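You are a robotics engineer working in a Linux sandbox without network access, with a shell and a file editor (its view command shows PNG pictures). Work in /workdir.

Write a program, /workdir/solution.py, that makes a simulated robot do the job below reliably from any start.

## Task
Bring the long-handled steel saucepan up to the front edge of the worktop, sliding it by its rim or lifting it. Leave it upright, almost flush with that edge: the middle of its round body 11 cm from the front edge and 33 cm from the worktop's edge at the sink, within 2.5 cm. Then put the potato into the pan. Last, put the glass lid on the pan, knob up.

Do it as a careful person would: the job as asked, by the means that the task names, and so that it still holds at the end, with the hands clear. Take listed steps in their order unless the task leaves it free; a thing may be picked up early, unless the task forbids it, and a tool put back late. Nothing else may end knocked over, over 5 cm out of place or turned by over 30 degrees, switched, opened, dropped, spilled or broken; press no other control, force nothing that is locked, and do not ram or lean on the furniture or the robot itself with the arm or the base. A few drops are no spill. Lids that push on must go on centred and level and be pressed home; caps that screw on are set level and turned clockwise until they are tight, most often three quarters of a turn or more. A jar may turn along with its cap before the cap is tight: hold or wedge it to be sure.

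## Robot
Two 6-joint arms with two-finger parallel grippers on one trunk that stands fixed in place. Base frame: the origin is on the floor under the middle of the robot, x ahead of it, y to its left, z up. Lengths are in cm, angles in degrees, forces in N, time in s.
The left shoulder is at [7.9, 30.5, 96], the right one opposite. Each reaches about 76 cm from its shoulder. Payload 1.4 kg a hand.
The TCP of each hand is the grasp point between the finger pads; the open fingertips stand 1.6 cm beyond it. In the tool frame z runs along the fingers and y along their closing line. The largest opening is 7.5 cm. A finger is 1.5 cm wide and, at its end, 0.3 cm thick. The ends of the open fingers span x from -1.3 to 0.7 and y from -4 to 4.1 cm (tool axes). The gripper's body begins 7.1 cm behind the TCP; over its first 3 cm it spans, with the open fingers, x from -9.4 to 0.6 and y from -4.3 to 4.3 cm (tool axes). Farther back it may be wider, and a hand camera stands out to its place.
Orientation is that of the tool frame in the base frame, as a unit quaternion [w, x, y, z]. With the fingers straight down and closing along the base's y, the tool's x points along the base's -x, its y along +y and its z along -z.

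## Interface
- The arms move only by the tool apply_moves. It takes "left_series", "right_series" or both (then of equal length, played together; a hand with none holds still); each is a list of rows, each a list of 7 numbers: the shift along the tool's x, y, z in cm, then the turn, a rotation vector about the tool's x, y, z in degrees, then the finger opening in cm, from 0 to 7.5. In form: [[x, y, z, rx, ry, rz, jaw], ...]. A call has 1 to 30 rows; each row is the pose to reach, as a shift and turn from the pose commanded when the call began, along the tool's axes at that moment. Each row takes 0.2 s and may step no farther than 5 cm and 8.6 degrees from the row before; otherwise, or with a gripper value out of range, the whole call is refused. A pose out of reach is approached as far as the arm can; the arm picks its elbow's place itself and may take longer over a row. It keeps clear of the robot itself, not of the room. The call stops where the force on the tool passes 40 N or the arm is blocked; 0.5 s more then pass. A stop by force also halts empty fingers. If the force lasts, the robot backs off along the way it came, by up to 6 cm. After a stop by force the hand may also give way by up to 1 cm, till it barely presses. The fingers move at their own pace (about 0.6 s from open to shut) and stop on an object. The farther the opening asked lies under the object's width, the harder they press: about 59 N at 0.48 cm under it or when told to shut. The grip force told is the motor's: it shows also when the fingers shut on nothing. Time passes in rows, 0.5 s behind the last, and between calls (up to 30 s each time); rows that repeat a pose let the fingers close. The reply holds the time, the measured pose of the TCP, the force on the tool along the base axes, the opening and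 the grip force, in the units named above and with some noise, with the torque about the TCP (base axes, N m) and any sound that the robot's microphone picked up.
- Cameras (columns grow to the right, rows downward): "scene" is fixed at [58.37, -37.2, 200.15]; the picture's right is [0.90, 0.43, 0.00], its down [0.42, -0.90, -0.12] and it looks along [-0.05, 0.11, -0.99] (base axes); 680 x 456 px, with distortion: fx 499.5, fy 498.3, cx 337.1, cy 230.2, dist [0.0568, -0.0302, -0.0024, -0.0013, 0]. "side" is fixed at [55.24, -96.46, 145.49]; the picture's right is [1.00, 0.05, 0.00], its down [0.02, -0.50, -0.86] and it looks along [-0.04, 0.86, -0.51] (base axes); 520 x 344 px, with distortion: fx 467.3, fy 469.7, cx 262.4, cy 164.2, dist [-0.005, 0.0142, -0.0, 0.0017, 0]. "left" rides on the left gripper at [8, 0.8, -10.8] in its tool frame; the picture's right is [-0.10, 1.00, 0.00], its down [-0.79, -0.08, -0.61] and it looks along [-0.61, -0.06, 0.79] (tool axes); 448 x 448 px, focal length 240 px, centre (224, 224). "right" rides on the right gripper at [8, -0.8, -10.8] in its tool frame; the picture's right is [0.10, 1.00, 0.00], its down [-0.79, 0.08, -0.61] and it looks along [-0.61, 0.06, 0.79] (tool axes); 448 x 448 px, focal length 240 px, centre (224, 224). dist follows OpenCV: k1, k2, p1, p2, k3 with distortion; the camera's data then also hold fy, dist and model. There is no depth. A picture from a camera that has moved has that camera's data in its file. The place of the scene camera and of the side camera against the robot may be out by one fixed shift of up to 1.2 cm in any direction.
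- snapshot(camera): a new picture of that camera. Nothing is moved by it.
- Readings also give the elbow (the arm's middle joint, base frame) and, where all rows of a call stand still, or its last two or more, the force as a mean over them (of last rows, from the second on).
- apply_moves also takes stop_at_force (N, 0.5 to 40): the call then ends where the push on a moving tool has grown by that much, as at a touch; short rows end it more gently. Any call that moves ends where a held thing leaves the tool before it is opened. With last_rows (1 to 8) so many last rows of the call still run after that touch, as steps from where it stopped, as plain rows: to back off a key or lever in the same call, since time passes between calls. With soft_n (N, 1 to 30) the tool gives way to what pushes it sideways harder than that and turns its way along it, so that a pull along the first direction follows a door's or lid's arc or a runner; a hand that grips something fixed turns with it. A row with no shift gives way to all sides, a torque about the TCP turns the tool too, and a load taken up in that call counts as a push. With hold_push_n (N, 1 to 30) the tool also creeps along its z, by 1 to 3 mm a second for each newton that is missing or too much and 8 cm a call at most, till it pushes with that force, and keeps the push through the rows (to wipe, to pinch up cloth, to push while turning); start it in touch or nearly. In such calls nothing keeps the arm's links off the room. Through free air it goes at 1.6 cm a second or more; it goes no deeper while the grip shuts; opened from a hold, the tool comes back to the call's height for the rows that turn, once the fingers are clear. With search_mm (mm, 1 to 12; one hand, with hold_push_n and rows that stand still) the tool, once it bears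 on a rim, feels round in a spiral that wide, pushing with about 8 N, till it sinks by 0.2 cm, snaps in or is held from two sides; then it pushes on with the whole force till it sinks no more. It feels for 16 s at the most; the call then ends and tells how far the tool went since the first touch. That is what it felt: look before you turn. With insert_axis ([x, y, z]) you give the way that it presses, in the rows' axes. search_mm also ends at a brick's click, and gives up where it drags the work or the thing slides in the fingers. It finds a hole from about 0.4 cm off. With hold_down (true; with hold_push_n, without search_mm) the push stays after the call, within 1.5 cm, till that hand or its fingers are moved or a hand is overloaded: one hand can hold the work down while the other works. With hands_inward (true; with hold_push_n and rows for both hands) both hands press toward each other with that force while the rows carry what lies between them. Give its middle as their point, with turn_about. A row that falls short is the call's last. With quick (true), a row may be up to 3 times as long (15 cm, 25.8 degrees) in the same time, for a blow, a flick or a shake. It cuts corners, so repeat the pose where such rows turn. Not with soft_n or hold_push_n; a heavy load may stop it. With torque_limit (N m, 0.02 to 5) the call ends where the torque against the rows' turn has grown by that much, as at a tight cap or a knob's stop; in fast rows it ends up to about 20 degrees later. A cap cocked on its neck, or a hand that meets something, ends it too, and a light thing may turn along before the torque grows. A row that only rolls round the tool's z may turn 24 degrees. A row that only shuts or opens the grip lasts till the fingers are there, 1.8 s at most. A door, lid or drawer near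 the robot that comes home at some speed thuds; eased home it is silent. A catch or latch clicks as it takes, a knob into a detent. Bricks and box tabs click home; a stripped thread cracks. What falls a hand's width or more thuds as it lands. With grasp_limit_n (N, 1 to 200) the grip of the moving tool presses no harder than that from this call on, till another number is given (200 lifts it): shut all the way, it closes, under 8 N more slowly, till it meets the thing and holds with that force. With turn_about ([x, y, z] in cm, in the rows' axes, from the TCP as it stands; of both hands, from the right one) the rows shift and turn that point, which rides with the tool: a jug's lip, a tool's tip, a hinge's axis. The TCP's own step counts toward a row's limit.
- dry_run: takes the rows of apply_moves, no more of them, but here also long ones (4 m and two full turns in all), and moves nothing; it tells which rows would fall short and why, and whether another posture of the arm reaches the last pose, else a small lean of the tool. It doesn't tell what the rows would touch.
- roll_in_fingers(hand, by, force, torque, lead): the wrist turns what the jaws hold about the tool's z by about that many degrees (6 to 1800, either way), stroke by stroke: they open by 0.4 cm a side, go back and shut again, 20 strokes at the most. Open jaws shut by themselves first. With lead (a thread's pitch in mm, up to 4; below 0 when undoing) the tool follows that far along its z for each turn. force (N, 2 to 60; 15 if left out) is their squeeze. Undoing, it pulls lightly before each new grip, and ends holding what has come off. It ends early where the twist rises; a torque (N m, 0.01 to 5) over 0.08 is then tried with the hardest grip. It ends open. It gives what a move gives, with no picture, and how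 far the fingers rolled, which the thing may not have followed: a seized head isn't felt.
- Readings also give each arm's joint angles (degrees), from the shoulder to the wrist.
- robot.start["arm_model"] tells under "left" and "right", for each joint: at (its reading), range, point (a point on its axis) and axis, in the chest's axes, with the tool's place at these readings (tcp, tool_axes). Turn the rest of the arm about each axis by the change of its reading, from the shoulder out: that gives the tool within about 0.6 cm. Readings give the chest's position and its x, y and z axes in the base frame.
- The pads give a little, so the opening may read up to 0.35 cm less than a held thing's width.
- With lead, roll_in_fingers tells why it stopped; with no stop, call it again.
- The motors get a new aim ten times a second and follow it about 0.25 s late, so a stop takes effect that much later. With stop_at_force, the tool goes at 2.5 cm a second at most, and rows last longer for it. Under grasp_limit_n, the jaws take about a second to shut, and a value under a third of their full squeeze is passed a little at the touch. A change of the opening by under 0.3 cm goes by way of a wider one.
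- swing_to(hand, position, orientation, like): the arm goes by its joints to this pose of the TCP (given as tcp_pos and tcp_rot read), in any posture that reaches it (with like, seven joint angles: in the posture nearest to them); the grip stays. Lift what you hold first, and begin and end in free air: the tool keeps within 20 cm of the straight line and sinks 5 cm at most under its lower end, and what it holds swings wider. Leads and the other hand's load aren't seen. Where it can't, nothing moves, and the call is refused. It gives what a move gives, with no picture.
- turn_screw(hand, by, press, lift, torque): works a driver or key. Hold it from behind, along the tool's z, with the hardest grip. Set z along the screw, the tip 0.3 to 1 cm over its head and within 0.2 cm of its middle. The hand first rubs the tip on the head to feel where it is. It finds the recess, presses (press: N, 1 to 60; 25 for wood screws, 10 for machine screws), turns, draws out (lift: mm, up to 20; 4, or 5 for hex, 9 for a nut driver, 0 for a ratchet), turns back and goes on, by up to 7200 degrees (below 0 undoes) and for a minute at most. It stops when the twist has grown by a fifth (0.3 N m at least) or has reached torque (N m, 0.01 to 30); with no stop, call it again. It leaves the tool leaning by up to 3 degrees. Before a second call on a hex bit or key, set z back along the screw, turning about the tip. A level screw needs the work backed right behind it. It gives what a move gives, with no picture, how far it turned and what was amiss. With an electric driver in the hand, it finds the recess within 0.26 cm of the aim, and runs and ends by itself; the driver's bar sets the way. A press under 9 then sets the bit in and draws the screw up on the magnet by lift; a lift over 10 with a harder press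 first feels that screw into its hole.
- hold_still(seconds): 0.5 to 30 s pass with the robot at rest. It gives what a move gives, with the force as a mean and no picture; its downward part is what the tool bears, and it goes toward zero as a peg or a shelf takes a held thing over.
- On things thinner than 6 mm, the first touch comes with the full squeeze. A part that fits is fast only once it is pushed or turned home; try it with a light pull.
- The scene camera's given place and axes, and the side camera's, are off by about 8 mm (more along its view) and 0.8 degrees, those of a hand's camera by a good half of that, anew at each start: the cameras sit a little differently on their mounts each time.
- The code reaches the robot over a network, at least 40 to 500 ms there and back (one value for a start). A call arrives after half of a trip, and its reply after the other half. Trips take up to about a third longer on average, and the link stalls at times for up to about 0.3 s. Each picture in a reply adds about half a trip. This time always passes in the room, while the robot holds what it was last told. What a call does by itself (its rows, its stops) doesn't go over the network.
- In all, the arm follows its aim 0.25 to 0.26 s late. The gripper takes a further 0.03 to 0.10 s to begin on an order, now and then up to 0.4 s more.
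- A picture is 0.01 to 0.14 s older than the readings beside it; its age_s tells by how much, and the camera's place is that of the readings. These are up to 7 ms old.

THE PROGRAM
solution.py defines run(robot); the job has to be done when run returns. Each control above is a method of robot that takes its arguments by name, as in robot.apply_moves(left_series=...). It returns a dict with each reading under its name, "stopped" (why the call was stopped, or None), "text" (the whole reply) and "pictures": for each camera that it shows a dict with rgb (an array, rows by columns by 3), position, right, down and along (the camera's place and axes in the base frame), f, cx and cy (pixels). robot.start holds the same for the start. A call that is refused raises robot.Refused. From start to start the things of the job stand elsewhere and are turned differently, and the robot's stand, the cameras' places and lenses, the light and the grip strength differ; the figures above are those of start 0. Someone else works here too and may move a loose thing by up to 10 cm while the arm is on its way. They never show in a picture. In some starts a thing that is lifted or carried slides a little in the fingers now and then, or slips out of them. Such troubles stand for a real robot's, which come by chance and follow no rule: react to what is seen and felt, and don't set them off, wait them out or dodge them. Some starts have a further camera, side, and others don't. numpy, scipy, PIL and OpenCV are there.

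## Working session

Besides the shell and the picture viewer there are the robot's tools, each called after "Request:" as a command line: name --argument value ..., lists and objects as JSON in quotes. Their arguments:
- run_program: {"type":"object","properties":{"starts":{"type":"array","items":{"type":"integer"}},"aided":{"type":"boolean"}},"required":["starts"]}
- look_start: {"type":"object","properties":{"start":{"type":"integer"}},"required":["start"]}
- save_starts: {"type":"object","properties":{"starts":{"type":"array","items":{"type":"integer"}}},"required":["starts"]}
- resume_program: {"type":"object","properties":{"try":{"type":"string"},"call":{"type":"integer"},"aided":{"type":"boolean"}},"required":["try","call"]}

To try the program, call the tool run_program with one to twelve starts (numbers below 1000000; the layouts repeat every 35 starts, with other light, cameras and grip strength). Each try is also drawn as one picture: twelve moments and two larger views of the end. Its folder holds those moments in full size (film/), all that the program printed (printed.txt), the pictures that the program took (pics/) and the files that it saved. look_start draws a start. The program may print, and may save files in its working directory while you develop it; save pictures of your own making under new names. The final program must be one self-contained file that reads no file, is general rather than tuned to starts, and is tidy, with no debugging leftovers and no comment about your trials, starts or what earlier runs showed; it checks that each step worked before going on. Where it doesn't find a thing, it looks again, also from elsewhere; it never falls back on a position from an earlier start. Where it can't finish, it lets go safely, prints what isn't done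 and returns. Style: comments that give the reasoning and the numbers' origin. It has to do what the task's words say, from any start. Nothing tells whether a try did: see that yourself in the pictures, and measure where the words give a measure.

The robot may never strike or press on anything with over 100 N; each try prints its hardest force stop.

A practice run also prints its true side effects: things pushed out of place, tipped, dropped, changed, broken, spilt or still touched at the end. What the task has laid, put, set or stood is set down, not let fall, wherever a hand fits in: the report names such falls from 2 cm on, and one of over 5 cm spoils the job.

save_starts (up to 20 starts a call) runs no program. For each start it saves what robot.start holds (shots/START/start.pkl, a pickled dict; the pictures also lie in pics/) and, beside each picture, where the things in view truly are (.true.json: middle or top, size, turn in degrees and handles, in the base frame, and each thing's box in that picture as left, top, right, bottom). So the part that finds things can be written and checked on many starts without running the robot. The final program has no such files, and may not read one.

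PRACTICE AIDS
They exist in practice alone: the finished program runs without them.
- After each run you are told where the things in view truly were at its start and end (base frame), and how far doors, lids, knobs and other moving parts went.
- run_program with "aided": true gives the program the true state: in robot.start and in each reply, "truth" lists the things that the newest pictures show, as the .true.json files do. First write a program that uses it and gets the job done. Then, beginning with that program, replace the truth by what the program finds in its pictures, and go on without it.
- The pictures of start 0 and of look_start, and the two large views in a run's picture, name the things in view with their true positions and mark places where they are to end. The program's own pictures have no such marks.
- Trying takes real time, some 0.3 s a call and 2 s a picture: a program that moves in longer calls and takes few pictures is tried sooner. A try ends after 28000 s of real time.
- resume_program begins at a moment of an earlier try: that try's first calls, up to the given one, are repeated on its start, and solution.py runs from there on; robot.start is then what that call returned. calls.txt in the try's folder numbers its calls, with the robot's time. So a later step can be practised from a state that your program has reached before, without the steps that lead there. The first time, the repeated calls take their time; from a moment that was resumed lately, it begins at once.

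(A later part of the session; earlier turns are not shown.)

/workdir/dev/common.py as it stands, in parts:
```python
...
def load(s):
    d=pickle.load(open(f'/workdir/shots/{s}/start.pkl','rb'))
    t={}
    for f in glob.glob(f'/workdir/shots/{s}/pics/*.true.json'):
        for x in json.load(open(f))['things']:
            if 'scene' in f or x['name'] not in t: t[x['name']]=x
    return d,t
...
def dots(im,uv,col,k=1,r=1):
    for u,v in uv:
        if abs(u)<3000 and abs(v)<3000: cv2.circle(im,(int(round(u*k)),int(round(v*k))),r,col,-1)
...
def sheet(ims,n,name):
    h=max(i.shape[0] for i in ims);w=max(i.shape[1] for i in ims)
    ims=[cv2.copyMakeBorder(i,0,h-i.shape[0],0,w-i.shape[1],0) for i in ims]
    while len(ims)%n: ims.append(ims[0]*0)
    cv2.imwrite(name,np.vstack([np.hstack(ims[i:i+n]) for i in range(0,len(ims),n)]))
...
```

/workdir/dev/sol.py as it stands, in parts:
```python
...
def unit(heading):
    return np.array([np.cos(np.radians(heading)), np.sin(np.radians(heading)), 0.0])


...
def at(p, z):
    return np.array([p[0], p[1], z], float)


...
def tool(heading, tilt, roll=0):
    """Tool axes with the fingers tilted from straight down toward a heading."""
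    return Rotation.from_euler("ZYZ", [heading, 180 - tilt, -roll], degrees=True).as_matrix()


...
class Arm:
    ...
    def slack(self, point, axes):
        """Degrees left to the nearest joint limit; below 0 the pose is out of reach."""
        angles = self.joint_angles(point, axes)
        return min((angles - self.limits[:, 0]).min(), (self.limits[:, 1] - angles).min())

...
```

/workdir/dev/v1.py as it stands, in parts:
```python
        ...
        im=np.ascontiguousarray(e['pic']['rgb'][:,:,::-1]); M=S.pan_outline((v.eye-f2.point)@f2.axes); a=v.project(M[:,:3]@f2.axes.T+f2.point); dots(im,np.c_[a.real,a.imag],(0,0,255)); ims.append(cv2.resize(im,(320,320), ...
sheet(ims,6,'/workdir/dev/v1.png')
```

Request:
run_program --starts '[105,106,107,108,109,110,111,112,113,114,132,119]' --aided true

```text
start 105: the program ran to its end; ended at 131 s after 93 calls; force stops 0; side effects: none; picture: runs/008_start105/film.png
truly, at the start (base frame, cm): saucepan middle [72.0, -34.1, 94.9], turned -90.0 degrees; long worktop top [47.0, 22.0, 90.0], turned -90.0 degrees; potato middle [45.2, -45.6, 92.6], turned -173.0 degrees; saucepan lid middle [50.0, 3.0, 92.9], turned -90.0 degrees; dishwasher start button middle [35.4, -43.5, 79.1], slid to -0.0 (shut 0.0, open 0.2); dishwasher program dial middle [34.5, -15.7, 79.7], turned to 0.0 degrees (shut 0.0, open 240.0); cutlery drawer middle [53.2, 40.5, 72.7], slid to 0.0 (shut 0.0, open 46.0); dishwasher power button middle [35.4, -9.9, 79.1], slid to -0.0 (shut 0.0, open 0.2); bottle brush middle [63.5, 10.0, 93.2], turned -92.0 degrees
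truly, at the end (base frame, cm): saucepan middle [49.4, -26.9, 94.9], turned -50.0 degrees; long worktop top [47.0, 22.0, 90.0], turned -90.0 degrees; potato middle [44.4, -20.5, 93.1], turned -159.0 degrees; saucepan lid middle [44.1, -20.6, 101.6], turned -115.0 degrees
truly, parts that move: dishwasher start button slides from 0 (shut) to 2 (open) mm: -0 at the start, -0 to -0 on the way, -0 at the end; dishwasher program dial turns from 0 (shut) to 240 (open) degrees: 0 at the start, 0 to 0 on the way, 0 at the end; cutlery drawer slides from 0 (shut) to 460 (open) mm: 0 at the start, 0 to 0 on the way, 0 at the end; dishwasher power button slides from 0 (shut) to 2 (open) mm: -0 at the start, -0 to -0 on the way, -0 at the end
Done: the pan stands at the front edge, with the potato in it and the lid on.

start 106: the program ran to its end; ended at 136 s after 83 calls; force stops 0; side effects: none; picture: runs/008_start106/film.png
truly, at the start (base frame, cm): saucepan middle [65.5, -24.2, 94.9], turned -90.0 degrees; long worktop top [47.0, 32.0, 90.0], turned -90.0 degrees; potato middle [49.9, -34.0, 92.6], turned 178.0 degrees; saucepan lid middle [50.0, 13.0, 92.9], turned -90.0 degrees; dishwasher start button middle [35.4, -33.5, 79.1], slid to -0.0 (shut 0.0, open 0.2); cutlery drawer middle [53.2, 50.5, 72.7], slid to 0.0 (shut 0.0, open 46.0); bottle brush middle [63.5, 20.0, 93.2], turned -92.0 degrees
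truly, at the end (base frame, cm): saucepan middle [51.8, -14.2, 94.9], turned -31.0 degrees; long worktop top [47.0, 32.0, 90.0], turned -90.0 degrees; potato middle [44.7, -9.9, 93.1], turned -146.0 degrees; saucepan lid middle [44.7, -10.0, 101.5], turned -113.0 degrees
truly, parts that move: dishwasher start button slides from 0 (shut) to 2 (open) mm: -0 at the start, -0 to -0 on the way, -0 at the end; cutlery drawer slides from 0 (shut) to 460 (open) mm: 0 at the start, 0 to 0 on the way, 0 at the end; dishwasher program dial turns from 0 (shut) to 240 (open) degrees: 0 at the start, 0 to 0 on the way, 0 at the end
Done: the pan stands at the front edge, with the potato in it and the lid on.

start 107: the program ran to its end; ended at 151 s after 82 calls; force stops 0; side effects: none; picture: runs/008_start107/film.png
truly, at the start (base frame, cm): saucepan middle [64.9, -2.2, 94.9], turned -90.0 degrees; long worktop top [42.0, 57.0, 90.0], turned -90.0 degrees; potato middle [42.6, -9.5, 92.6], turned -14.0 degrees; saucepan lid middle [43.5, 34.5, 92.9], turned -96.0 degrees; colander tray middle [55.5, -55.5, 85.2], turned -90.0 degrees; dishwasher power button middle [30.4, 25.0, 79.1], slid to -0.0 (shut 0.0, open 0.2); dishwasher program dial middle [29.5, 19.3, 79.7], turned to 0.0 degrees (shut 0.0, open 240.0); bottle brush middle [58.5, 45.0, 93.2], turned -92.0 degrees; waste cover middle [62.2, -54.2, 67.6], turned -90.0 degrees; dish brush middle [65.5, 42.0, 92.0], turned -86.0 degrees
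truly, at the end (base frame, cm): saucepan middle [44.2, 7.8, 94.9], turned -47.0 degrees; long worktop top [42.0, 57.0, 90.0], turned -90.0 degrees; potato middle [37.7, 14.2, 93.1], turned -21.0 degrees; saucepan lid middle [38.6, 13.8, 101.6], turned -127.0 degrees; bottle brush middle [58.5, 45.0, 93.2], turned -92.0 degrees; colander tray middle [55.5, -55.5, 85.2], turned -90.0 degrees
truly, parts that move: dishwasher power button slides from 0 (shut) to 2 (open) mm: -0 at the start, -0 to -0 on the way, -0 at the end; dishwasher program dial turns from 0 (shut) to 240 (open) degrees: 0 at the start, 0 to 0 on the way, 0 at the end; tap spout turns from 0 (shut) to 50 (open) degrees: 0 at the start, 0 to 0 on the way, 0 at the end
Done: the pan stands at the front edge, with the potato in it and the lid on.

start 108: the program ran to its end; ended at 381 s after 230 calls; force stops 0; side effects: none; picture: runs/008_start108/film.png
truly, at the start (base frame, cm): saucepan middle [71.5, -26.6, 94.9], turned -90.0 degrees; long worktop top [52.0, 32.0, 90.0], turned -90.0 degrees; potato middle [47.0, -38.9, 92.6], turned 122.0 degrees; saucepan lid middle [53.7, 21.6, 92.9], turned -86.0 degrees; dishwasher start button middle [40.4, -33.5, 79.1], slid to -0.0 (shut 0.0, open 0.2); dishwasher program dial middle [39.5, -5.7, 79.7], turned to 0.0 degrees (shut 0.0, open 240.0); cutlery drawer middle [58.2, 50.5, 72.7], slid to 0.0 (shut 0.0, open 46.0); bottle brush middle [68.5, 20.0, 93.2], turned -92.0 degrees
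truly, at the end (base frame, cm): saucepan middle [53.5, -17.0, 94.9], turned -61.0 degrees; long worktop top [52.0, 32.0, 90.0], turned -90.0 degrees; potato middle [49.0, -9.9, 93.1], turned -150.0 degrees; saucepan lid middle [53.7, 21.6, 92.9], turned -86.0 degrees
truly, parts that move: dishwasher start button slides from 0 (shut) to 2 (open) mm: -0 at the start, -0 to -0 on the way, -0 at the end; dishwasher program dial turns from 0 (shut) to 240 (open) degrees: 0 at the start, 0 to 0 on the way, 0 at the end; cutlery drawer slides from 0 (shut) to 460 (open) mm: 0 at the start, 0 to 0 on the way, 0 at the end
Looking again: the pan is not where it was
Looking again: the pan is not where it was
Looking again: the pan is not where it was
Looking again: the lid is not where it was
Looking again: the lid is not where it was
Looking again: the lid is not where it was
Looking again: the lid is not where it was
Looking again: the lid is not where it was
Looking again: the lid is not where it was
Looking again: the lid is not where it was
Looking again: the lid is not where it was
Looking again: the lid is not where it was
Not done: the lid is not on the pan

start 109: the program ran to its end; ended at 312 s after 185 calls; force stops 0; side effects: none; picture: runs/008_start109/film.png
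truly, at the start (base frame, cm): saucepan middle [67.5, -11.0, 94.9], turned -90.0 degrees; long worktop top [47.0, 42.0, 90.0], turned -90.0 degrees; potato middle [51.5, -27.4, 92.6], turned 60.0 degrees; saucepan lid middle [50.0, 23.0, 92.9], turned -90.0 degrees; dishwasher start button middle [35.4, -23.6, 79.1], slid to -0.0 (shut 0.0, open 0.2); bottle brush middle [63.5, 30.0, 93.2], turned -92.0 degrees; cutlery drawer middle [53.2, 60.5, 72.7], slid to 0.0 (shut 0.0, open 46.0); dish brush middle [70.5, 27.0, 92.0], turned -86.0 degrees
truly, at the end (base frame, cm): saucepan middle [50.0, -6.2, 94.9], turned -35.0 degrees; long worktop top [47.0, 42.0, 90.0], turned -90.0 degrees; potato middle [43.1, -1.5, 93.1], turned 41.0 degrees; saucepan lid middle [43.3, -1.5, 101.5], turned -125.0 degrees
truly, parts that move: dishwasher start button slides from 0 (shut) to 2 (open) mm: -0 at the start, -0 to -0 on the way, -0 at the end; cutlery drawer slides from 0 (shut) to 460 (open) mm: 0 at the start, 0 to 0 on the way, 0 at the end; dishwasher program dial turns from 0 (shut) to 240 (open) degrees: 0 at the start, 0 to 0 on the way, 0 at the end
Looking again: the pan is not where it was
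Looking again: the pan is not where it was
Looking again: the pan is not where it was
Looking again: the pan is not where it was
Looking again: the pan is not where it was
Looking again: the pan is not where it was
Looking again: the pan is not where it was
Looking again: the pan is not where it was
Looking again: the pan is not where it was
Looking again: the pan is not where it was
Done: the pan stands at the front edge, with the potato in it and the lid on.

start 110: the program ran to its end; ended at 138 s after 86 calls; force stops 0; side effects: none; picture: runs/008_start110/film.png
truly, at the start (base frame, cm): saucepan middle [68.1, -18.5, 94.9], turned -90.0 degrees; long worktop top [47.0, 42.0, 90.0], turned -90.0 degrees; potato middle [40.5, -27.1, 92.6], turned -18.0 degrees; saucepan lid middle [48.3, 28.2, 92.9], turned -100.0 degrees; dishwasher start button middle [35.4, -23.6, 79.1], slid to -0.0 (shut 0.0, open 0.2); bottle brush middle [63.5, 30.0, 93.2], turned -92.0 degrees; cutlery drawer middle [53.2, 60.5, 72.7], slid to 0.0 (shut 0.0, open 46.0); dish brush middle [70.5, 27.0, 92.0], turned -86.0 degrees
truly, at the end (base frame, cm): saucepan middle [47.4, -7.8, 94.9], turned -67.0 degrees; long worktop top [47.0, 42.0, 90.0], turned -90.0 degrees; potato middle [43.8, -0.7, 93.1], turned 46.0 degrees; saucepan lid middle [44.1, -0.3, 101.6], turned -134.0 degrees
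truly, parts that move: dishwasher start button slides from 0 (shut) to 2 (open) mm: -0 at the start, -0 to -0 on the way, -0 at the end; cutlery drawer slides from 0 (shut) to 460 (open) mm: 0 at the start, 0 to 0 on the way, 0 at the end; dishwasher program dial turns from 0 (shut) to 240 (open) degrees: 0 at the start, 0 to 0 on the way, 0 at the end
Done: the pan stands at the front edge, with the potato in it and the lid on.

start 111: the program ran to its end; ended at 231 s after 131 calls; force stops 0; side effects: none; picture: runs/008_start111/film.png
truly, at the start (base frame, cm): saucepan middle [70.1, -25.8, 94.9], turned -90.0 degrees; long worktop top [47.0, 27.0, 90.0], turned -90.0 degrees; potato middle [45.1, -39.8, 92.6], turned 168.0 degrees; saucepan lid middle [50.0, 8.0, 92.9], turned -90.0 degrees; dishwasher start button middle [35.4, -38.6, 79.1], slid to -0.0 (shut 0.0, open 0.2); dishwasher program dial middle [34.5, -10.8, 79.7], turned to 0.0 degrees (shut 0.0, open 240.0); cutlery drawer middle [53.2, 45.5, 72.7], slid to 0.0 (shut 0.0, open 46.0); bottle brush middle [63.5, 15.0, 93.2], turned -92.0 degrees
truly, at the end (base frame, cm): saucepan middle [50.5, -20.8, 94.9], turned -45.0 degrees; long worktop top [47.0, 27.0, 90.0], turned -90.0 degrees; potato middle [44.4, -14.7, 93.1], turned -154.0 degrees; saucepan lid middle [44.6, -14.9, 101.5], turned -109.0 degrees
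truly, parts that move: dishwasher start button slides from 0 (shut) to 2 (open) mm: -0 at the start, -0 to -0 on the way, -0 at the end; dishwasher program dial turns from 0 (shut) to 240 (open) degrees: 0 at the start, 0 to 0 on the way, 0 at the end; cutlery drawer slides from 0 (shut) to 460 (open) mm: 0 at the start, 0 to 0 on the way, 0 at the end
Looking again: the lid is not where it was
Looking again: the lid does not sit well in the fingers
Done: the pan stands at the front edge, with the potato in it and the lid on.

start 112: the program ran to its end; ended at 160 s after 115 calls; force stops 0; side effects: none; picture: runs/008_start112/film.png
truly, at the start (base frame, cm): saucepan middle [69.5, -24.7, 94.9], turned -90.0 degrees; potato middle [54.5, -30.6, 92.6], turned 101.0 degrees; saucepan lid middle [49.3, 8.4, 92.9], turned -91.0 degrees; dishwasher start button middle [35.4, -28.5, 79.1], slid to -0.0 (shut 0.0, open 0.2); cutlery drawer middle [53.2, 55.5, 72.7], slid to 0.0 (shut 0.0, open 46.0); bottle brush middle [63.5, 25.0, 93.2], turned -92.0 degrees; dishwasher program dial middle [34.5, -0.7, 79.7], turned to 0.0 degrees (shut 0.0, open 240.0)
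truly, at the end (base frame, cm): saucepan middle [51.5, -8.4, 94.9], turned -32.0 degrees; potato middle [44.2, -3.8, 93.1], turned 38.0 degrees; saucepan lid middle [44.5, -4.0, 101.5], turned -102.0 degrees
truly, parts that move: dishwasher start button slides from 0 (shut) to 2 (open) mm: -0 at the start, -0 to -0 on the way, -0 at the end; cutlery drawer slides from 0 (shut) to 460 (open) mm: 0 at the start, 0 to 0 on the way, 0 at the end; dishwasher program dial turns from 0 (shut) to 240 (open) degrees: 0 at the start, 0 to 0 on the way, 0 at the end
Done: the pan stands at the front edge, with the potato in it and the lid on.

start 113: the program ran to its end; ended at 93 s after 54 calls; force stops 0; side effects: none; picture: runs/008_start113/film.png
truly, at the start (base frame, cm): saucepan middle [72.8, -14.6, 94.9], turned -90.0 degrees; long worktop top [52.0, 47.0, 90.0], turned -90.0 degrees; potato middle [52.9, -21.7, 92.6], turned 175.0 degrees; saucepan lid middle [55.0, 28.0, 92.9], turned -90.0 degrees; dishwasher power button middle [40.4, 15.1, 79.1], slid to -0.0 (shut 0.0, open 0.2); dishwasher program dial middle [39.5, 9.3, 79.7], turned to 0.0 degrees (shut 0.0, open 240.0); bottle brush middle [68.5, 35.0, 93.2], turned -92.0 degrees
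truly, at the end (base frame, cm): saucepan middle [72.8, -14.6, 94.9], turned -90.0 degrees; long worktop top [52.0, 47.0, 90.0], turned -90.0 degrees; potato middle [52.9, -21.7, 92.6], turned 175.0 degrees; saucepan lid middle [55.0, 28.0, 92.9], turned -90.0 degrees
truly, parts that move: dishwasher power button slides from 0 (shut) to 2 (open) mm: -0 at the start, -0 to -0 on the way, -0 at the end; dishwasher program dial turns from 0 (shut) to 240 (open) degrees: 0 at the start, 0 to 0 on the way, 0 at the end
Looking again: neither arm reaches the lid's knob
Looking again: neither arm reaches the lid's knob
Looking again: neither arm reaches the lid's knob
Looking again: neither arm reaches the lid's knob
Looking again: neither arm reaches the lid's knob
Looking again: neither arm reaches the lid's knob
Looking again: neither arm reaches the lid's knob
Looking again: neither arm reaches the lid's knob
Looking again: neither arm reaches the lid's knob
Looking again: neither arm reaches the lid's knob
Looking again: neither arm reaches the lid's knob
Looking again: neither arm reaches the lid's knob
Looking again: neither arm reaches the lid's knob
Looking again: neither arm reaches the lid's knob
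Looking again: neither arm reaches the lid's knob
Not done: the pan is not at the front edge; the potato is not in the pan; the lid is not on the pan

start 114: the program ran to its end; ended at 161 s after 97 calls; force stops 0; side effects: none; picture: runs/008_start114/film.png
truly, at the start (base frame, cm): saucepan middle [66.9, -21.3, 94.9], turned -90.0 degrees; long worktop top [47.0, 42.0, 90.0], turned -90.0 degrees; potato middle [42.3, -29.9, 92.6], turned 87.0 degrees; saucepan lid middle [49.7, 27.9, 92.9], turned -90.0 degrees; dishwasher start button middle [35.4, -23.6, 79.1], slid to -0.0 (shut 0.0, open 0.2); bottle brush middle [63.5, 30.0, 93.2], turned -92.0 degrees; cutlery drawer middle [53.2, 60.5, 72.7], slid to 0.0 (shut 0.0, open 46.0); dish brush middle [70.5, 27.0, 92.0], turned -86.0 degrees
truly, at the end (base frame, cm): saucepan middle [47.4, -7.1, 94.9], turned -63.0 degrees; long worktop top [47.0, 42.0, 90.0], turned -90.0 degrees; potato middle [43.8, 0.4, 93.1], turned 47.0 degrees; saucepan lid middle [43.7, 0.4, 101.6], turned -130.0 degrees
truly, parts that move: dishwasher start button slides from 0 (shut) to 2 (open) mm: -0 at the start, -0 to -0 on the way, -0 at the end; cutlery drawer slides from 0 (shut) to 460 (open) mm: 0 at the start, 0 to 0 on the way, 0 at the end; dishwasher program dial turns from 0 (shut) to 240 (open) degrees: 0 at the start, 0 to 0 on the way, 0 at the end
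Looking again: the right hand does not get to its place
Done: the pan stands at the front edge, with the potato in it and the lid on.

start 132: the program ran to its end; ended at 128 s after 89 calls; force stops 0; side effects: none; picture: runs/008_start132/film.png
truly, at the start (base frame, cm): saucepan middle [64.7, 5.1, 94.9], turned -90.0 degrees; long worktop top [42.0, 57.0, 90.0], turned -90.0 degrees; potato middle [41.0, -14.7, 92.6], turned -14.0 degrees; saucepan lid middle [44.0, 44.0, 92.9], turned 5.0 degrees; colander tray middle [55.5, -55.5, 85.2], turned -90.0 degrees; dishwasher power button middle [30.4, 25.0, 79.1], slid to -0.0 (shut 0.0, open 0.2); dishwasher program dial middle [29.5, 19.3, 79.7], turned to 0.0 degrees (shut 0.0, open 240.0); bottle brush middle [58.5, 45.0, 93.2], turned -92.0 degrees; waste cover middle [62.2, -54.2, 67.6], turned -90.0 degrees; dish brush middle [65.5, 42.0, 92.0], turned -86.0 degrees
truly, at the end (base frame, cm): saucepan middle [44.8, 8.7, 94.9], turned -46.0 degrees; long worktop top [42.0, 57.0, 90.0], turned -90.0 degrees; potato middle [40.0, 14.5, 93.1], turned -20.0 degrees; saucepan lid middle [39.0, 14.6, 101.5], turned -42.0 degrees; colander tray middle [55.5, -55.5, 85.2], turned -90.0 degrees; bottle brush middle [58.5, 45.0, 93.2], turned -92.0 degrees
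truly, parts that move: dishwasher power button slides from 0 (shut) to 2 (open) mm: -0 at the start, -0 to -0 on the way, -0 at the end; dishwasher program dial turns from 0 (shut) to 240 (open) degrees: 0 at the start, 0 to 0 on the way, 0 at the end; tap spout turns from 0 (shut) to 50 (open) degrees: 0 at the start, 0 to 0 on the way, 0 at the end
Done: the pan stands at the front edge, with the potato in it and the lid on.

start 119: the program ran to its end; ended at 166 s after 115 calls; force stops 0; side effects: none; picture: runs/008_start119/film.png
truly, at the start (base frame, cm): saucepan middle [65.6, 9.3, 94.9], turned -90.0 degrees; long worktop top [42.0, 67.0, 90.0], turned -90.0 degrees; potato middle [48.0, -1.0, 92.6], turned 171.0 degrees; saucepan lid middle [45.0, 48.0, 92.9], turned -90.0 degrees; colander tray middle [55.5, -45.5, 85.2], turned -90.0 degrees; dishwasher power button middle [30.4, 35.1, 79.1], slid to -0.0 (shut 0.0, open 0.2); dishwasher program dial middle [29.5, 29.3, 79.7], turned to 0.0 degrees (shut 0.0, open 240.0); waste cover middle [62.2, -44.2, 67.6], turned -90.0 degrees; bottle brush middle [58.5, 55.0, 93.2], turned -92.0 degrees; dish brush middle [65.5, 52.0, 92.0], turned -86.0 degrees
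truly, at the end (base frame, cm): saucepan middle [46.1, 19.5, 94.9], turned -33.0 degrees; long worktop top [42.0, 67.0, 90.0], turned -90.0 degrees; potato middle [38.7, 24.2, 93.1], turned 173.0 degrees; saucepan lid middle [39.2, 23.9, 101.5], turned -124.0 degrees; bottle brush middle [58.5, 55.0, 93.2], turned -92.0 degrees; colander tray middle [55.5, -45.5, 85.2], turned -90.0 degrees
truly, parts that move: dishwasher power button slides from 0 (shut) to 2 (open) mm: -0 at the start, -0 to -0 on the way, -0 at the end; dishwasher program dial turns from 0 (shut) to 240 (open) degrees: 0 at the start, 0 to 0 on the way, 0 at the end; tap spout turns from 0 (shut) to 50 (open) degrees: 0 at the start, 0 to 0 on the way, 0 at the end
Looking again: the fingers missed the pan's rim
Looking again: the lid is not where it was
Done: the pan stands at the front edge, with the potato in it and the lid on.
```

```bash
cd /workdir; cat > dev/sb.sh <<'E'
# usage: sb.sh run before maxcount
grep -m ${3:-1} -B ${2:-8} SETBACK /workdir/runs/$1/notes.txt | cut -c1-175
E
echo 108; sh dev/sb.sh 008_start108 6 1; grep -m1 -B9 "SETBACK the lid" runs/008_start108/notes.txt | cut -c1-175; echo 109; sh dev/sb.sh 008_start109 6 2; echo 111;  sh dev/sb.sh 008_start111 9 2; echo 113; sh dev/sb.sh 008_start113 5 1; echo 114; sh dev/sb.sh 008_start114 8 1; echo 119; sh dev/sb.sh 008_start119 7 2
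```

```text
108
    r to [ 66.14 -11.65 108.39] err [0.18 0.07 0.75] [ 0.36 -0.79 -0.06] lag [-0.06  0.85 -0.57] F [-2.0, -0.4, -0.5] w 5.50  
    r to [ 66.14 -11.65 108.39] err [ 0.17  0.11 -0.66] [-0.06  0.65 -0.05] lag [-0.24  0.73  0.09] F [-2.8, -1.1, -1.1] w 5.50  
    r to [ 66.14 -11.65 108.39] err [ 0.08  0.06 -0.79] [-0.16  0.55  0.17] lag [-0.32  0.67  0.88] F [1.5, -0.3, -0.5] w 5.50  
    r to [ 66.14 -11.65 108.39] err [-0.06  0.02 -0.1 ] [-0.17  0.28  0.11] lag [-0.27  0.65  0.99] F [-2.1, -0.1, -3.6] w 5.50  
#18 right t 27.00 pan [ 71.5 -18.3  94.9] y-90 t0 pot [ 47.  -38.9  92.6] y122 t0 lid [53.7 21.6 92.9] y-86 t0
  locate pan_outline [ 76.58 -12.2  103.26] [-2.57  4.28  0.  ] 0.28 guess [ 71.57 -18.06 101.05]
SETBACK the pan is not where it was
  lid plan left heading -10.28 -43.21 tilt 55.00
    l to [51.46 21.76 99.79] err [-0.06  0.13  0.34] [ 0.92 -0.58 -0.3 ] lag [-0.47 -0.77 -0.74] F [-1.8, 0.9, 1.8] w 7.50  
#125 left t 210.10 pan [49.48 -9.74 94.9 ] y-61 t0 pot [49.  -9.9 93.1] y-150 t0 lid [53.7 21.6 92.9] y-86 t0
  fingers [ 0.62  0.39 -0.19 -0.23]
  locate lid_outline [53.77 20.47 92.48] [-4.96 -4.76  0.  ] 0.45 guess [53.42 21.4  92.09]
    l to [53.34 20.92 97.64] err [-0.27  0.05 -0.63] [-0.35  0.8  -0.39] lag [-0.2  -0.81 -0.11] F [-4.6, 2.4, 0.4] w 7.50  
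#127 left t 212.50 pan [49.48 -9.74 94.9 ] y-61 t0 pot [49.  -9.9 93.1] y-150 t0 lid [53.7 21.6 92.9] y-86 t0
  fingers [ 0.49  0.4  -0.15 -0.33]
  locate lid_outline [57.18 20.85 93.35] [0.7  3.43 0.  ] 0.24 guess [53.34 20.92 92.44]
SETBACK the lid is not where it was
109
  confirm pan [67.52 -2.51 99.36] shift [-0.19  2.3   0.  ]
  slide plan right [60.72  2.42 98.  ] heading 54.09 tilt 60.00 swing 47 way [-23.9    2.43  -9.4 ]
    r to [ 60.72   2.42 109.  ] err [-0.11 -0.02  0.15] [-0.62  0.02 -0.07] lag [-0.2   0.67 -0.52] F [4.1, 2.1, 2.5] w 5.52  
    r to [ 60.72   2.42 105.57] err [0.11 0.15 0.33] [ 0.14 -0.61  0.04] lag [-0.31  0.53 -0.85] F [-2.1, -1.2, 0.7] w 5.52  
#13 right t 22.10 pan [67.5 -2.7 94.9] y-90 t0 pot [ 51.5 -27.4  92.6] y60 t0 lid [50.  23.  92.9] y-90 t0
  locate pan_outline [ 65.01   5.16 100.36] [-9.31  6.7   0.  ] 0.31 guess [67.52 -2.51 99.36]
SETBACK the pan is not where it was
--
  confirm pan [67.67 -2.48 99.23] shift [-0.04  2.29  0.  ]
  slide plan right [62.97  4.48 98.  ] heading 34.06 tilt 65.00 swing 62 way [-23.91   2.4   -9.4 ]
    r to [ 62.97   4.48 109.  ] err [-0.15 -0.22 -0.28] [-0.45  0.64 -0.01] lag [0.06 0.84 0.2 ] F [-12.2, -7.7, -5.5] w 5.51  
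    r to [ 62.97   4.48 106.88] err [0.09 0.19 0.44] [ 0.45 -0.74  0.26] lag [-0.03  0.65 -0.24] F [-8.8, -5.9, -3.3] w 5.51  
#22 right t 39.70 pan [67.5 -2.7 94.9] y-90 t0 pot [ 51.5 -27.4  92.6] y60 t0 lid [50.  23.  92.9] y-90 t0
  locate pan_outline [72.23  4.37 99.92] [-5.11  9.02  0.  ] 0.23 guess [67.67 -2.48 99.23]
SETBACK the pan is not where it was
111
    l to [48.16  8.64 97.83] err [0.11 0.11 1.3 ] [ 0.24 -1.13  0.39] lag [-0.54 -0.56 -0.53] F [1.7, -0.9, 2.2] w 7.51  
    l to [48.16  8.64 97.83] err [ 0.07 -0.15  0.1 ] [-0.44 -0.5  -0.06] lag [-0.61 -0.41 -0.64] F [0.8, 0.5, 1.3] w 7.51  
#60 left t 108.80 pan [ 44.63 -14.93  94.9 ] y-45 t0 pot [ 44.4 -14.6  93.1] y-154 t0 lid [50.   8.  92.9] y-90 t0
  fingers [ 0.69 -0.14  0.43 -0.68]
  locate lid_outline [49.95  7.59 90.07] [-1.85  0.11  0.  ] 0.46 guess [49.94  7.74 90.13]
    l to [49.96  7.75 95.27] err [-0.45  0.12 -0.64] [0.45 0.78 0.08] lag [-0.16 -0.53  0.  ] F [-5.9, 4.4, -1.0] w 7.51  
#62 left t 111.60 pan [ 44.63 -14.93  94.9 ] y-45 t0 pot [ 44.4 -14.6  93.1] y-154 t0 lid [50.   8.  92.9] y-90 t0
  fingers [ 0.65 -0.14  0.42 -0.74]
  locate lid_outline [51.71  7.94 91.89] [-2.53  3.71  0.  ] 0.33 guess [49.96  7.75 90.07]
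SETBACK the lid is not where it was
--
    l to [50.27  7.93 97.27] err [-0.62  0.25 -1.32] [1.26 2.65 0.02] lag [ 1.43 -0.31  3.16] F [0.1, -0.2, -7.1] w 3.93  
    l to [50.27  7.93 97.27] err [-0.14  0.14 -0.37] [0.39 1.02 0.2 ] lag [ 1.57 -0.45  3.53] F [-1.9, 0.6, -6.2] w 3.94  
    l to [ 50.27   7.93 107.05] err [ 0.69 -0.32  0.61] [-0.67 -1.05  0.06] lag [ 0.88 -0.13  2.92] F [-0.6, 0.6, -6.3] w 3.94  
    l to [ 50.27   7.93 107.05] err [ 0.19 -0.13  0.3 ] [-0.4  -0.59 -0.  ] lag [ 0.69 -0.    2.62] F [-1.3, 1.2, -4.7] w 3.93  
    l to [ 40.36 -10.39 107.05] err [-0.22  0.58  0.52] [-0.02 -0.35 -0.31] lag [ 0.9  -0.58  2.1 ] F [-2.6, 2.0, -4.6] w 3.85  
    l to [ 40.36 -10.39 107.05] err [-0.08  0.26 -0.36] [ 0.58  0.39 -0.07] lag [ 0.98 -0.84  2.46] F [-3.9, 7.2, -7.5] w 3.88  
    l to [ 40.36 -10.39 107.05] err [ 0.   -0.07  0.02] [ 0.   -0.02  0.15] lag [ 0.97 -0.77  2.44] F [-6.6, 8.1, -7.8] w 3.88  
#86 left t 154.00 pan [ 44.63 -14.93  94.9 ] y-45 t0 pot [ 44.4 -14.6  93.1] y-154 t0 lid [ 40.3  -9.6 104.5] y-110 t9
  held [-2.38  0.1   1.41] [ 6.54  0.35 -0.  ] 0.17
SETBACK the lid does not sit well in the fingers
113
#9 side t 11.10 pan [72.8 -6.3 94.9] y-90 t0 pot [ 52.9 -21.7  92.6] y175 t0 lid [55.  28.  92.9] y-90 t0
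  scores pan 0.29 lid 0.16 on pan 0.27
  view [73.8 -4.4 99.4] [73.37 -4.87 98.65] (([ 52.73, -20.88,  92.65]), (-26.385641293773254))
SURVEY [ 48.43 -42.58  90.  ] [72.29 -6.62 99.4 ] -90 [ 52.25 -22.2   92.65] -6.84 [73.37 -4.87 98.65] pan off [23.87 35.95  9.4 ]
STEP move_lid_aside
SETBACK neither arm reaches the lid's knob
114
  fingers [ 0.91 -0.22 -0.15  0.11]
  potato (([ 41.96, -29.98,  92.65]), (78.88876604344607)) 0.41812432 45.89
  confirm potato [ 41.96 -29.98  92.65] shift [-0.17 -1.17  0.  ]
  potato plan right heading -100.44 tilt 0.00 lean 0.00
    r to [ 41.96 -29.98  98.15] err [0.22 0.16 4.15] [   9.15   11.89 -139.82] lag [-0.36  0.81 -4.44] F [0.5, 0.0, -0.7] w 7.50  ['row 7 (row 7: joint 6 at its end (1 is at t
    r to [ 41.96 -29.98  98.15] err [0.22 0.15 4.16] [   9.15   11.89 -139.82] lag [-0.36  0.82 -4.45] F [2.7, 0.0, -0.4] w 7.50  ['row 1 (row 1: joint 6 at its end (1 is at t
    r to [ 41.96 -29.98  98.15] err [0.24 0.21 4.15] [   9.35   11.86 -139.56] lag [-0.38  0.76 -4.44] F [3.0, 0.8, 2.1] w 7.50  ['row 1 (row 1: joint 6 at its end (1 is at th
    r to [ 41.96 -29.98  98.15] err [0.18 0.26 4.15] [   9.03   11.98 -139.41] lag [-0.32  0.71 -4.44] F [3.9, 0.5, 1.5] w 7.50  ['row 1 (row 1: joint 6 at its end (1 is at th
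SETBACK the right hand does not get to its place
119
  slide plan left [65.87 25.67 98.  ] heading -2.05 tilt 50.00 swing 59 way [-26.7    6.75  -9.4 ]
    l to [ 65.87  25.67 109.  ] err [-0.53 -0.31  0.01] [ 0.52  0.51 -1.36] lag [ 0.26 -0.41  0.04] F [-7.7, -0.3, -4.1] w 5.46  
    l to [ 65.87  25.67 104.22] err [ 0.33 -0.01  0.75] [-0.14 -1.46  0.14] lag [-0.07 -0.4  -0.71] F [6.9, -1.5, 3.9] w 5.46  
    l to [ 65.87  25.67 104.22] err [ 0.07  0.13 -0.28] [0.06 0.43 0.33] lag [-0.13 -0.54 -0.43] F [-2.0, -0.7, -0.9] w 5.46  
#13 left t 21.90 pan [65.6 17.6 94.9] y-90 t0 pot [48.  -1.  92.6] y171 t0 lid [45.  48.  92.9] y-90 t0
  locate pan_outline [66.04 17.94 99.64] [-0.52 -1.72  0.  ] 0.37 guess [65.57 17.27 99.7 ]
    l to [65.87 25.67 98.3 ] err [ 0.12  0.04 -1.7 ] [0.13 2.07 0.21] lag [-0.25 -0.58  1.26] F [13.5, -1.9, 1.8] w 5.46  
SETBACK the fingers missed the pan's rim
--
  locate lid_outline [45.2  48.47 90.28] [ 0.31 -1.16  0.  ] 0.58 guess [45.21 48.09 90.21]
    l to [45.1  48.44 95.48] err [-0.36 -0.23 -0.37] [-0.5   0.83  0.27] lag [ 0.   -0.01 -0.19] F [-5.7, -2.2, -3.2] w 7.48  
#74 left t 114.80 pan [39.14 24.02 94.9 ] y-33 t0 pot [38.7 24.2 93.1] y173 t8 lid [45.  48.  92.9] y-90 t0
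  locate lid_outline [45.02 48.44 89.95] [-1.69  3.9   0.  ] 0.26 guess [45.1  48.44 90.28]
    l to [45.37 48.59 95.14] err [0.3  0.12 0.14] [ 0.33 -0.7  -0.07] lag [-0.3  -0.13 -0.33] F [-8.6, -2.9, -2.3] w 7.48  
#76 left t 117.20 pan [39.14 24.02 94.9 ] y-33 t0 pot [38.7 24.2 93.1] y173 t8 lid [45.  48.  92.9] y-90 t0
  locate lid_outline [45.34 48.52 90.02] [-2.6  8.5  0. ] 0.24 guess [45.37 48.59 89.94]
SETBACK the lid is not where it was
```

```bash
cd /workdir/dev; cat > pv.py <<'E'
# usage: pv.py cols size run:n,n run:n ...
from common import *
import sys
ims=[]
for a in sys.argv[3:]:
    r,ns=a.split(':'); L=pickle.load(open(f'/workdir/runs/{r}/log.pkl','rb'))
    for n in ns.split(','):
        e=[e for e in L if e.get('n')==int(n)][0]; k=int(sys.argv[2])/e['pic']['rgb'].shape[1]
        im=cv2.resize(np.ascontiguousarray(e['pic']['rgb'][:,:,::-1]),None,fx=k,fy=k,interpolation=cv2.INTER_CUBIC)
        for m,c in zip(e.get('marks',[]),[(0,0,255),(0,255,0),(255,0,0)]): dots(im,np.c_[m.real+.5,m.imag+.5],c,k)
        cv2.putText(im,r[9:]+' #'+n,(5,im.shape[0]-8),0,.6,(0,255,255),2); ims.append(im)
sheet(ims,int(sys.argv[1]),'/workdir/dev/v1.png')
E
grep -E "^#|scores|view" ../runs/008_start113/notes.txt | head -6 | cut -c1-150;  grep -E "^#|locate" ../runs/008_start111/notes.txt | sed -n 12,30p | cut -c1-110; python3 pv.py 4 448 008_start108:18,125,127 008_start109:13 008_start111:60,62,86 008_start119:76; cp v1.png v2.png; python3 pv.py 1 1100 008_start113:7
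```

```text
#7 scene t 11.10 pan [72.8 -6.3 94.9] y-90 t0 pot [ 52.9 -21.7  92.6] y175 t0 lid [55.  28.  92.9] y-90 t0
  scores pan 0.32 lid 0.13 on pan 0.19
  view [72.29 -6.62 99.4 ] None (([ 52.25, -22.2 ,  92.65]), (-6.837955306772619))
#8 scene t 11.10 pan [72.8 -6.3 94.9] y-90 t0 pot [ 52.9 -21.7  92.6] y175 t0 lid [55.  28.  92.9] y-90 t0
  scores pan 0.33 lid 0.13 on pan 0.21
  view [72.22 -6.64 99.4 ] None (([ 52.24, -22.21,  92.65]), (-6.850016569980724))
#45 right t 83.60 pan [ 44.63 -14.83  94.9 ] y-45 t0 pot [ 44.3 -14.7  93.3] y-153 t1 lid [50.   8.  92.9] y-9
#51 scene t 94.10 pan [ 44.63 -14.93  94.9 ] y-45 t0 pot [ 44.4 -14.6  93.1] y-154 t0 lid [50.   8.  92.9] y-9
#57 left t 104.70 pan [ 44.63 -14.93  94.9 ] y-45 t0 pot [ 44.4 -14.6  93.1] y-154 t0 lid [50.   8.  92.9] y-9
  locate lid_outline [49.87  7.39 90.19] [-1.53  0.31  0.  ] 0.46 guess [50.22  8.46 90.  ]
#60 left t 108.80 pan [ 44.63 -14.93  94.9 ] y-45 t0 pot [ 44.4 -14.6  93.1] y-154 t0 lid [50.   8.  92.9] y-9
  locate lid_outline [49.95  7.59 90.07] [-1.85  0.11  0.  ] 0.46 guess [49.94  7.74 90.13]
#62 left t 111.60 pan [ 44.63 -14.93  94.9 ] y-45 t0 pot [ 44.4 -14.6  93.1] y-154 t0 lid [50.   8.  92.9] y-9
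  locate lid_outline [51.71  7.94 91.89] [-2.53  3.71  0.  ] 0.33 guess [49.96  7.75 90.07]
#66 scene t 121.30 pan [ 44.63 -14.93  94.9 ] y-45 t0 pot [ 44.4 -14.6  93.1] y-154 t0 lid [50.   8.  92.9] y-
#70 left t 130.20 pan [ 44.63 -14.93  94.9 ] y-45 t0 pot [ 44.4 -14.6  93.1] y-154 t0 lid [50.   8.  92.9] y-9
  locate lid_outline [49.98  7.54 90.14] [-1.55  0.52  0.  ] 0.44 guess [49.94  7.74 90.  ]
#72 left t 132.80 pan [ 44.63 -14.93  94.9 ] y-45 t0 pot [ 44.4 -14.6  93.1] y-154 t0 lid [50.   8.  92.9] y-9
  locate lid_outline [50.01  7.74 90.06] [-1.86  0.17  0.  ] 0.49 guess [50.1   7.89 90.12]
#74 left t 135.50 pan [ 44.63 -14.93  94.9 ] y-45 t0 pot [ 44.4 -14.6  93.1] y-154 t0 lid [50.   8.  92.9] y-9
  locate lid_outline [50.06  7.86 90.08] [-2.04 -0.07  0.  ] 0.40 guess [50.02  7.9  90.05]
#76 left t 137.50 pan [ 44.63 -14.93  94.9 ] y-45 t0 pot [ 44.4 -14.6  93.1] y-154 t0 lid [50.   8.  92.9] y-9
  locate lid_outline [50.03  7.83 90.06] [-1.98 -0.12  0.  ] 0.35 guess [50.05  8.04 90.08]
#86 left t 154.00 pan [ 44.63 -14.93  94.9 ] y-45 t0 pot [ 44.4 -14.6  93.1] y-154 t0 lid [ 40.3  -9.6 104.5] 
#92 left t 165.40 pan [ 44.63 -14.93  94.9 ] y-45 t0 pot [ 44.4 -14.6  93.1] y-154 t0 lid [50.   8.3 93.9] y-8
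```

View /workdir/dev/v2.png

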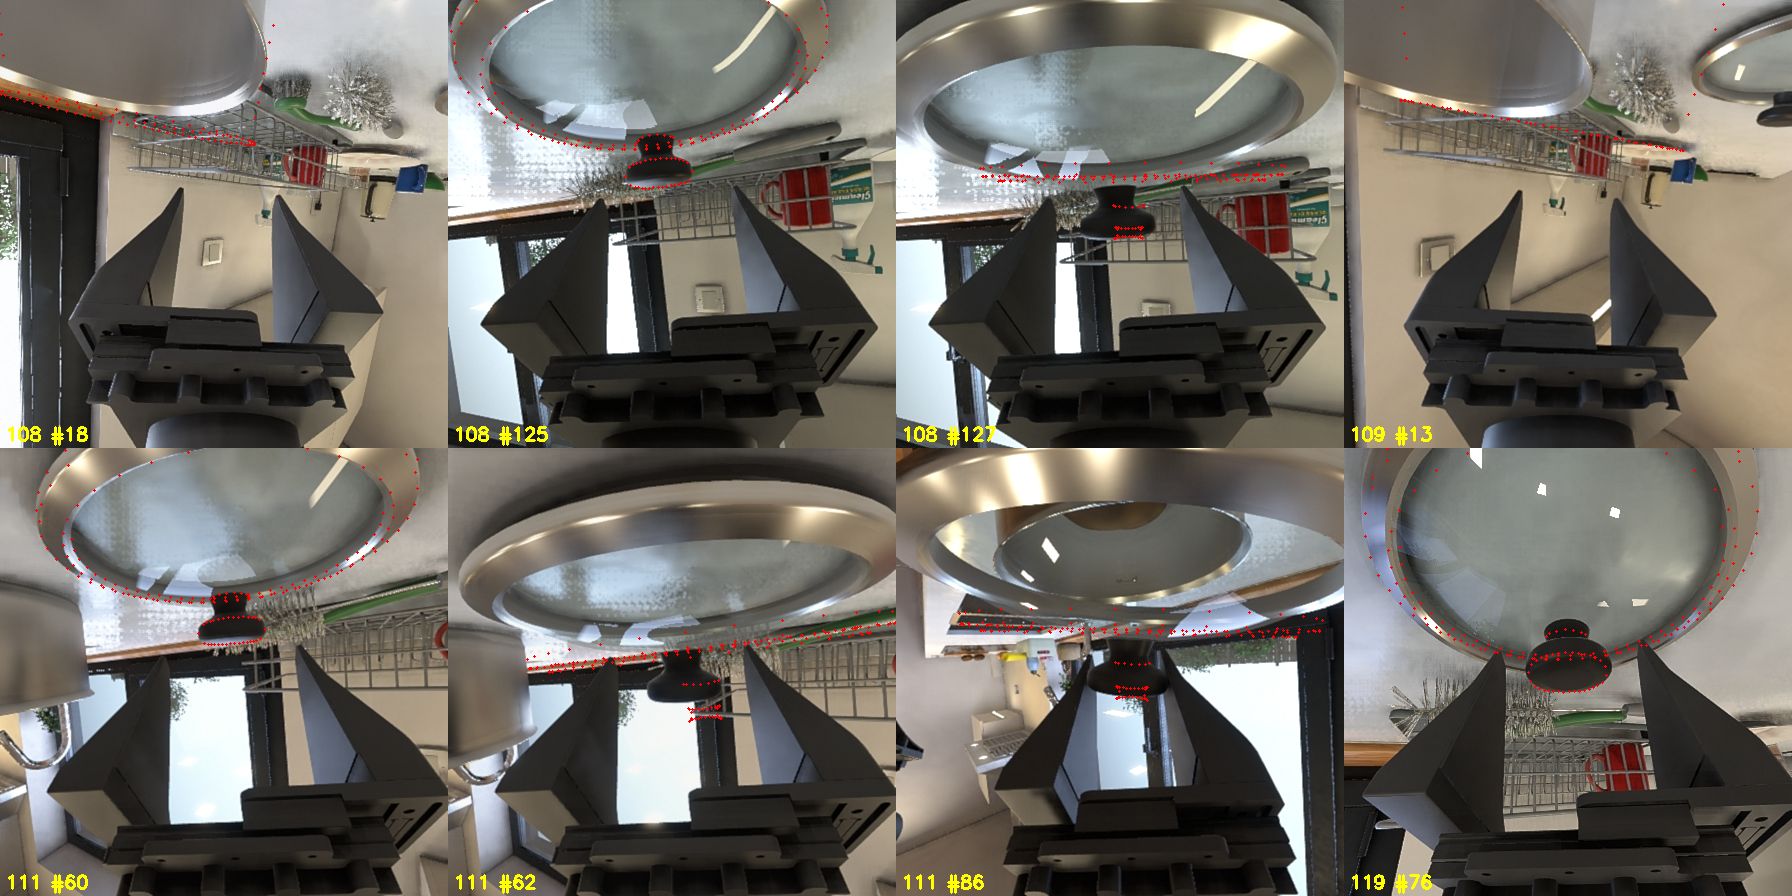

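View /workdir/dev/v1.png

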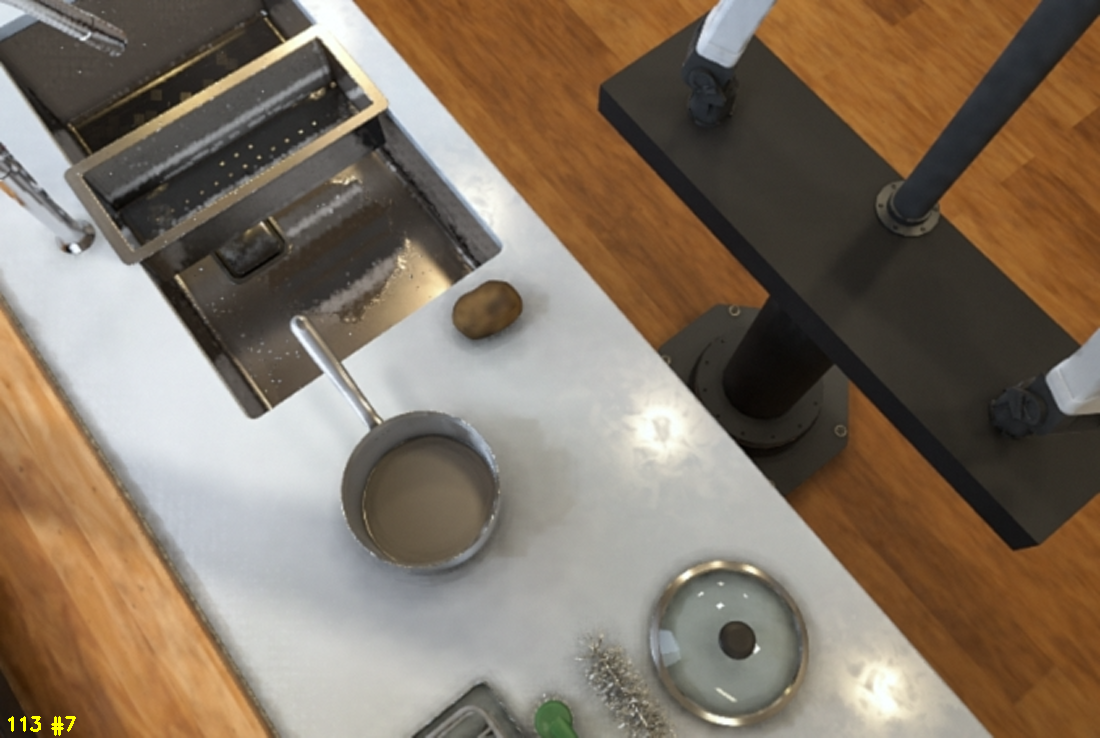

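Request:
save_starts --starts '[200,201,202,203,204,205,206,207,208,209,210,211,212,213,214,215,216,217,218,219]'

```text
shots/200: start.pkl, pics/000_scene.true.json, pics/000_right.true.json, pics/000_left.true.json, pics/000_side.true.json
shots/201: start.pkl, pics/000_scene.true.json, pics/000_right.true.json, pics/000_left.true.json, pics/000_side.true.json
shots/202: start.pkl, pics/000_scene.true.json, pics/000_right.true.json, pics/000_left.true.json, pics/000_side.true.json
shots/203: start.pkl, pics/000_scene.true.json, pics/000_right.true.json, pics/000_left.true.json, pics/000_side.true.json
shots/204: start.pkl, pics/000_scene.true.json, pics/000_right.true.json, pics/000_left.true.json, pics/000_side.true.json
shots/205: start.pkl, pics/000_scene.true.json, pics/000_right.true.json, pics/000_left.true.json, pics/000_side.true.json
shots/206: start.pkl, pics/000_scene.true.json, pics/000_right.true.json, pics/000_left.true.json, pics/000_side.true.json
shots/207: start.pkl, pics/000_scene.true.json, pics/000_right.true.json, pics/000_left.true.json, pics/000_side.true.json
shots/208: start.pkl, pics/000_scene.true.json, pics/000_right.true.json, pics/000_left.true.json, pics/000_side.true.json
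shots/209: start.pkl, pics/000_scene.true.json, pics/000_right.true.json, pics/000_left.true.json, pics/000_side.true.json
shots/210: start.pkl, pics/000_scene.true.json, pics/000_right.true.json, pics/000_left.true.json, pics/000_side.true.json
shots/211: start.pkl, pics/000_scene.true.json, pics/000_right.true.json, pics/000_left.true.json, pics/000_side.true.json
shots/212: start.pkl, pics/000_scene.true.json, pics/000_right.true.json, pics/000_left.true.json, pics/000_side.true.json
shots/213: start.pkl, pics/000_scene.true.json, pics/000_right.true.json, pics/000_left.true.json, pics/000_side.true.json
shots/214: start.pkl, pics/000_scene.true.json, pics/000_right.true.json, pics/000_left.true.json, pics/000_side.true.json
shots/215: start.pkl, pics/000_scene.true.json, pics/000_right.true.json, pics/000_left.true.json, pics/000_side.true.json
shots/216: start.pkl, pics/000_scene.true.json, pics/000_right.true.json, pics/000_left.true.json, pics/000_side.true.json
shots/217: start.pkl, pics/000_scene.true.json, pics/000_right.true.json, pics/000_left.true.json, pics/000_side.true.json
shots/218: start.pkl, pics/000_scene.true.json, pics/000_right.true.json, pics/000_left.true.json, pics/000_side.true.json
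shots/219: start.pkl, pics/000_scene.true.json, pics/000_right.true.json, pics/000_left.true.json, pics/000_side.true.json
```

Request:
save_starts --starts '[220,221,222,223,224,225,226,227,228,229,230,231,232,233,234,237,241,247,253,259]'

```text
shots/220: start.pkl, pics/000_scene.true.json, pics/000_right.true.json, pics/000_left.true.json, pics/000_side.true.json
shots/221: start.pkl, pics/000_scene.true.json, pics/000_right.true.json, pics/000_left.true.json, pics/000_side.true.json
shots/222: start.pkl, pics/000_scene.true.json, pics/000_right.true.json, pics/000_left.true.json, pics/000_side.true.json
shots/223: start.pkl, pics/000_scene.true.json, pics/000_right.true.json, pics/000_left.true.json, pics/000_side.true.json
shots/224: start.pkl, pics/000_scene.true.json, pics/000_right.true.json, pics/000_left.true.json, pics/000_side.true.json
shots/225: start.pkl, pics/000_scene.true.json, pics/000_right.true.json, pics/000_left.true.json, pics/000_side.true.json
shots/226: start.pkl, pics/000_scene.true.json, pics/000_right.true.json, pics/000_left.true.json, pics/000_side.true.json
shots/227: start.pkl, pics/000_scene.true.json, pics/000_right.true.json, pics/000_left.true.json, pics/000_side.true.json
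shots/228: start.pkl, pics/000_scene.true.json, pics/000_right.true.json, pics/000_left.true.json, pics/000_side.true.json
shots/229: start.pkl, pics/000_scene.true.json, pics/000_right.true.json, pics/000_left.true.json, pics/000_side.true.json
shots/230: start.pkl, pics/000_scene.true.json, pics/000_right.true.json, pics/000_left.true.json, pics/000_side.true.json
shots/231: start.pkl, pics/000_scene.true.json, pics/000_right.true.json, pics/000_left.true.json, pics/000_side.true.json
shots/232: start.pkl, pics/000_scene.true.json, pics/000_right.true.json, pics/000_left.true.json, pics/000_side.true.json
shots/233: start.pkl, pics/000_scene.true.json, pics/000_right.true.json, pics/000_left.true.json, pics/000_side.true.json
shots/234: start.pkl, pics/000_scene.true.json, pics/000_right.true.json, pics/000_left.true.json, pics/000_side.true.json
shots/237: start.pkl, pics/000_scene.true.json, pics/000_right.true.json, pics/000_left.true.json, pics/000_side.true.json
shots/241: start.pkl, pics/000_scene.true.json, pics/000_right.true.json, pics/000_left.true.json, pics/000_side.true.json
shots/247: start.pkl, pics/000_scene.true.json, pics/000_right.true.json, pics/000_left.true.json, pics/000_side.true.json
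shots/253: start.pkl, pics/000_scene.true.json, pics/000_right.true.json, pics/000_left.true.json, pics/000_side.true.json
shots/259: start.pkl, pics/000_scene.true.json, pics/000_right.true.json, pics/000_left.true.json, pics/000_side.true.json
```

```bash
cd /workdir/dev; cat > v4.py <<'E'
from common import *
from sol import *
class Rb: pass
d,T=load(0); r=Rb(); r.start=d; a=Arm(r,'right'); print(a.base,a.limits)
for z in (95.2,97.5,101,103.9,106,109):
    print(z,[(D,next((t for t in range(0,80,2) if a.slack(at(a.base+D*unit(20),z),tool(20,t))>4),None)) for D in range(36,66,3)])
E
python3 v4.py
```

```text
[  6.01 -30.    95.99] [[ -88.02  117.98]
 [  20.    161.24]
 [ -74.22  101.78]
 [ -88.     88.  ]
 [-118.    118.  ]]
95.2 [(36, 0), (39, 0), (42, 4), (45, 8), (48, 14), (51, 22), (54, 28), (57, 34), (60, 40), (63, 48)]
97.5 [(36, 0), (39, 4), (42, 6), (45, 12), (48, 18), (51, 24), (54, 30), (57, 36), (60, 42), (63, 50)]
101 [(36, 6), (39, 10), (42, 12), (45, 16), (48, 22), (51, 28), (54, 34), (57, 40), (60, 46), (63, 52)]
103.9 [(36, 12), (39, 14), (42, 18), (45, 20), (48, 26), (51, 32), (54, 38), (57, 44), (60, 50), (63, 56)]
106 [(36, 16), (39, 18), (42, 20), (45, 24), (48, 30), (51, 36), (54, 42), (57, 48), (60, 52), (63, 58)]
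109 [(36, 22), (39, 24), (42, 26), (45, 30), (48, 36), (51, 40), (54, 46), (57, 52), (60, 56), (63, 62)]
```

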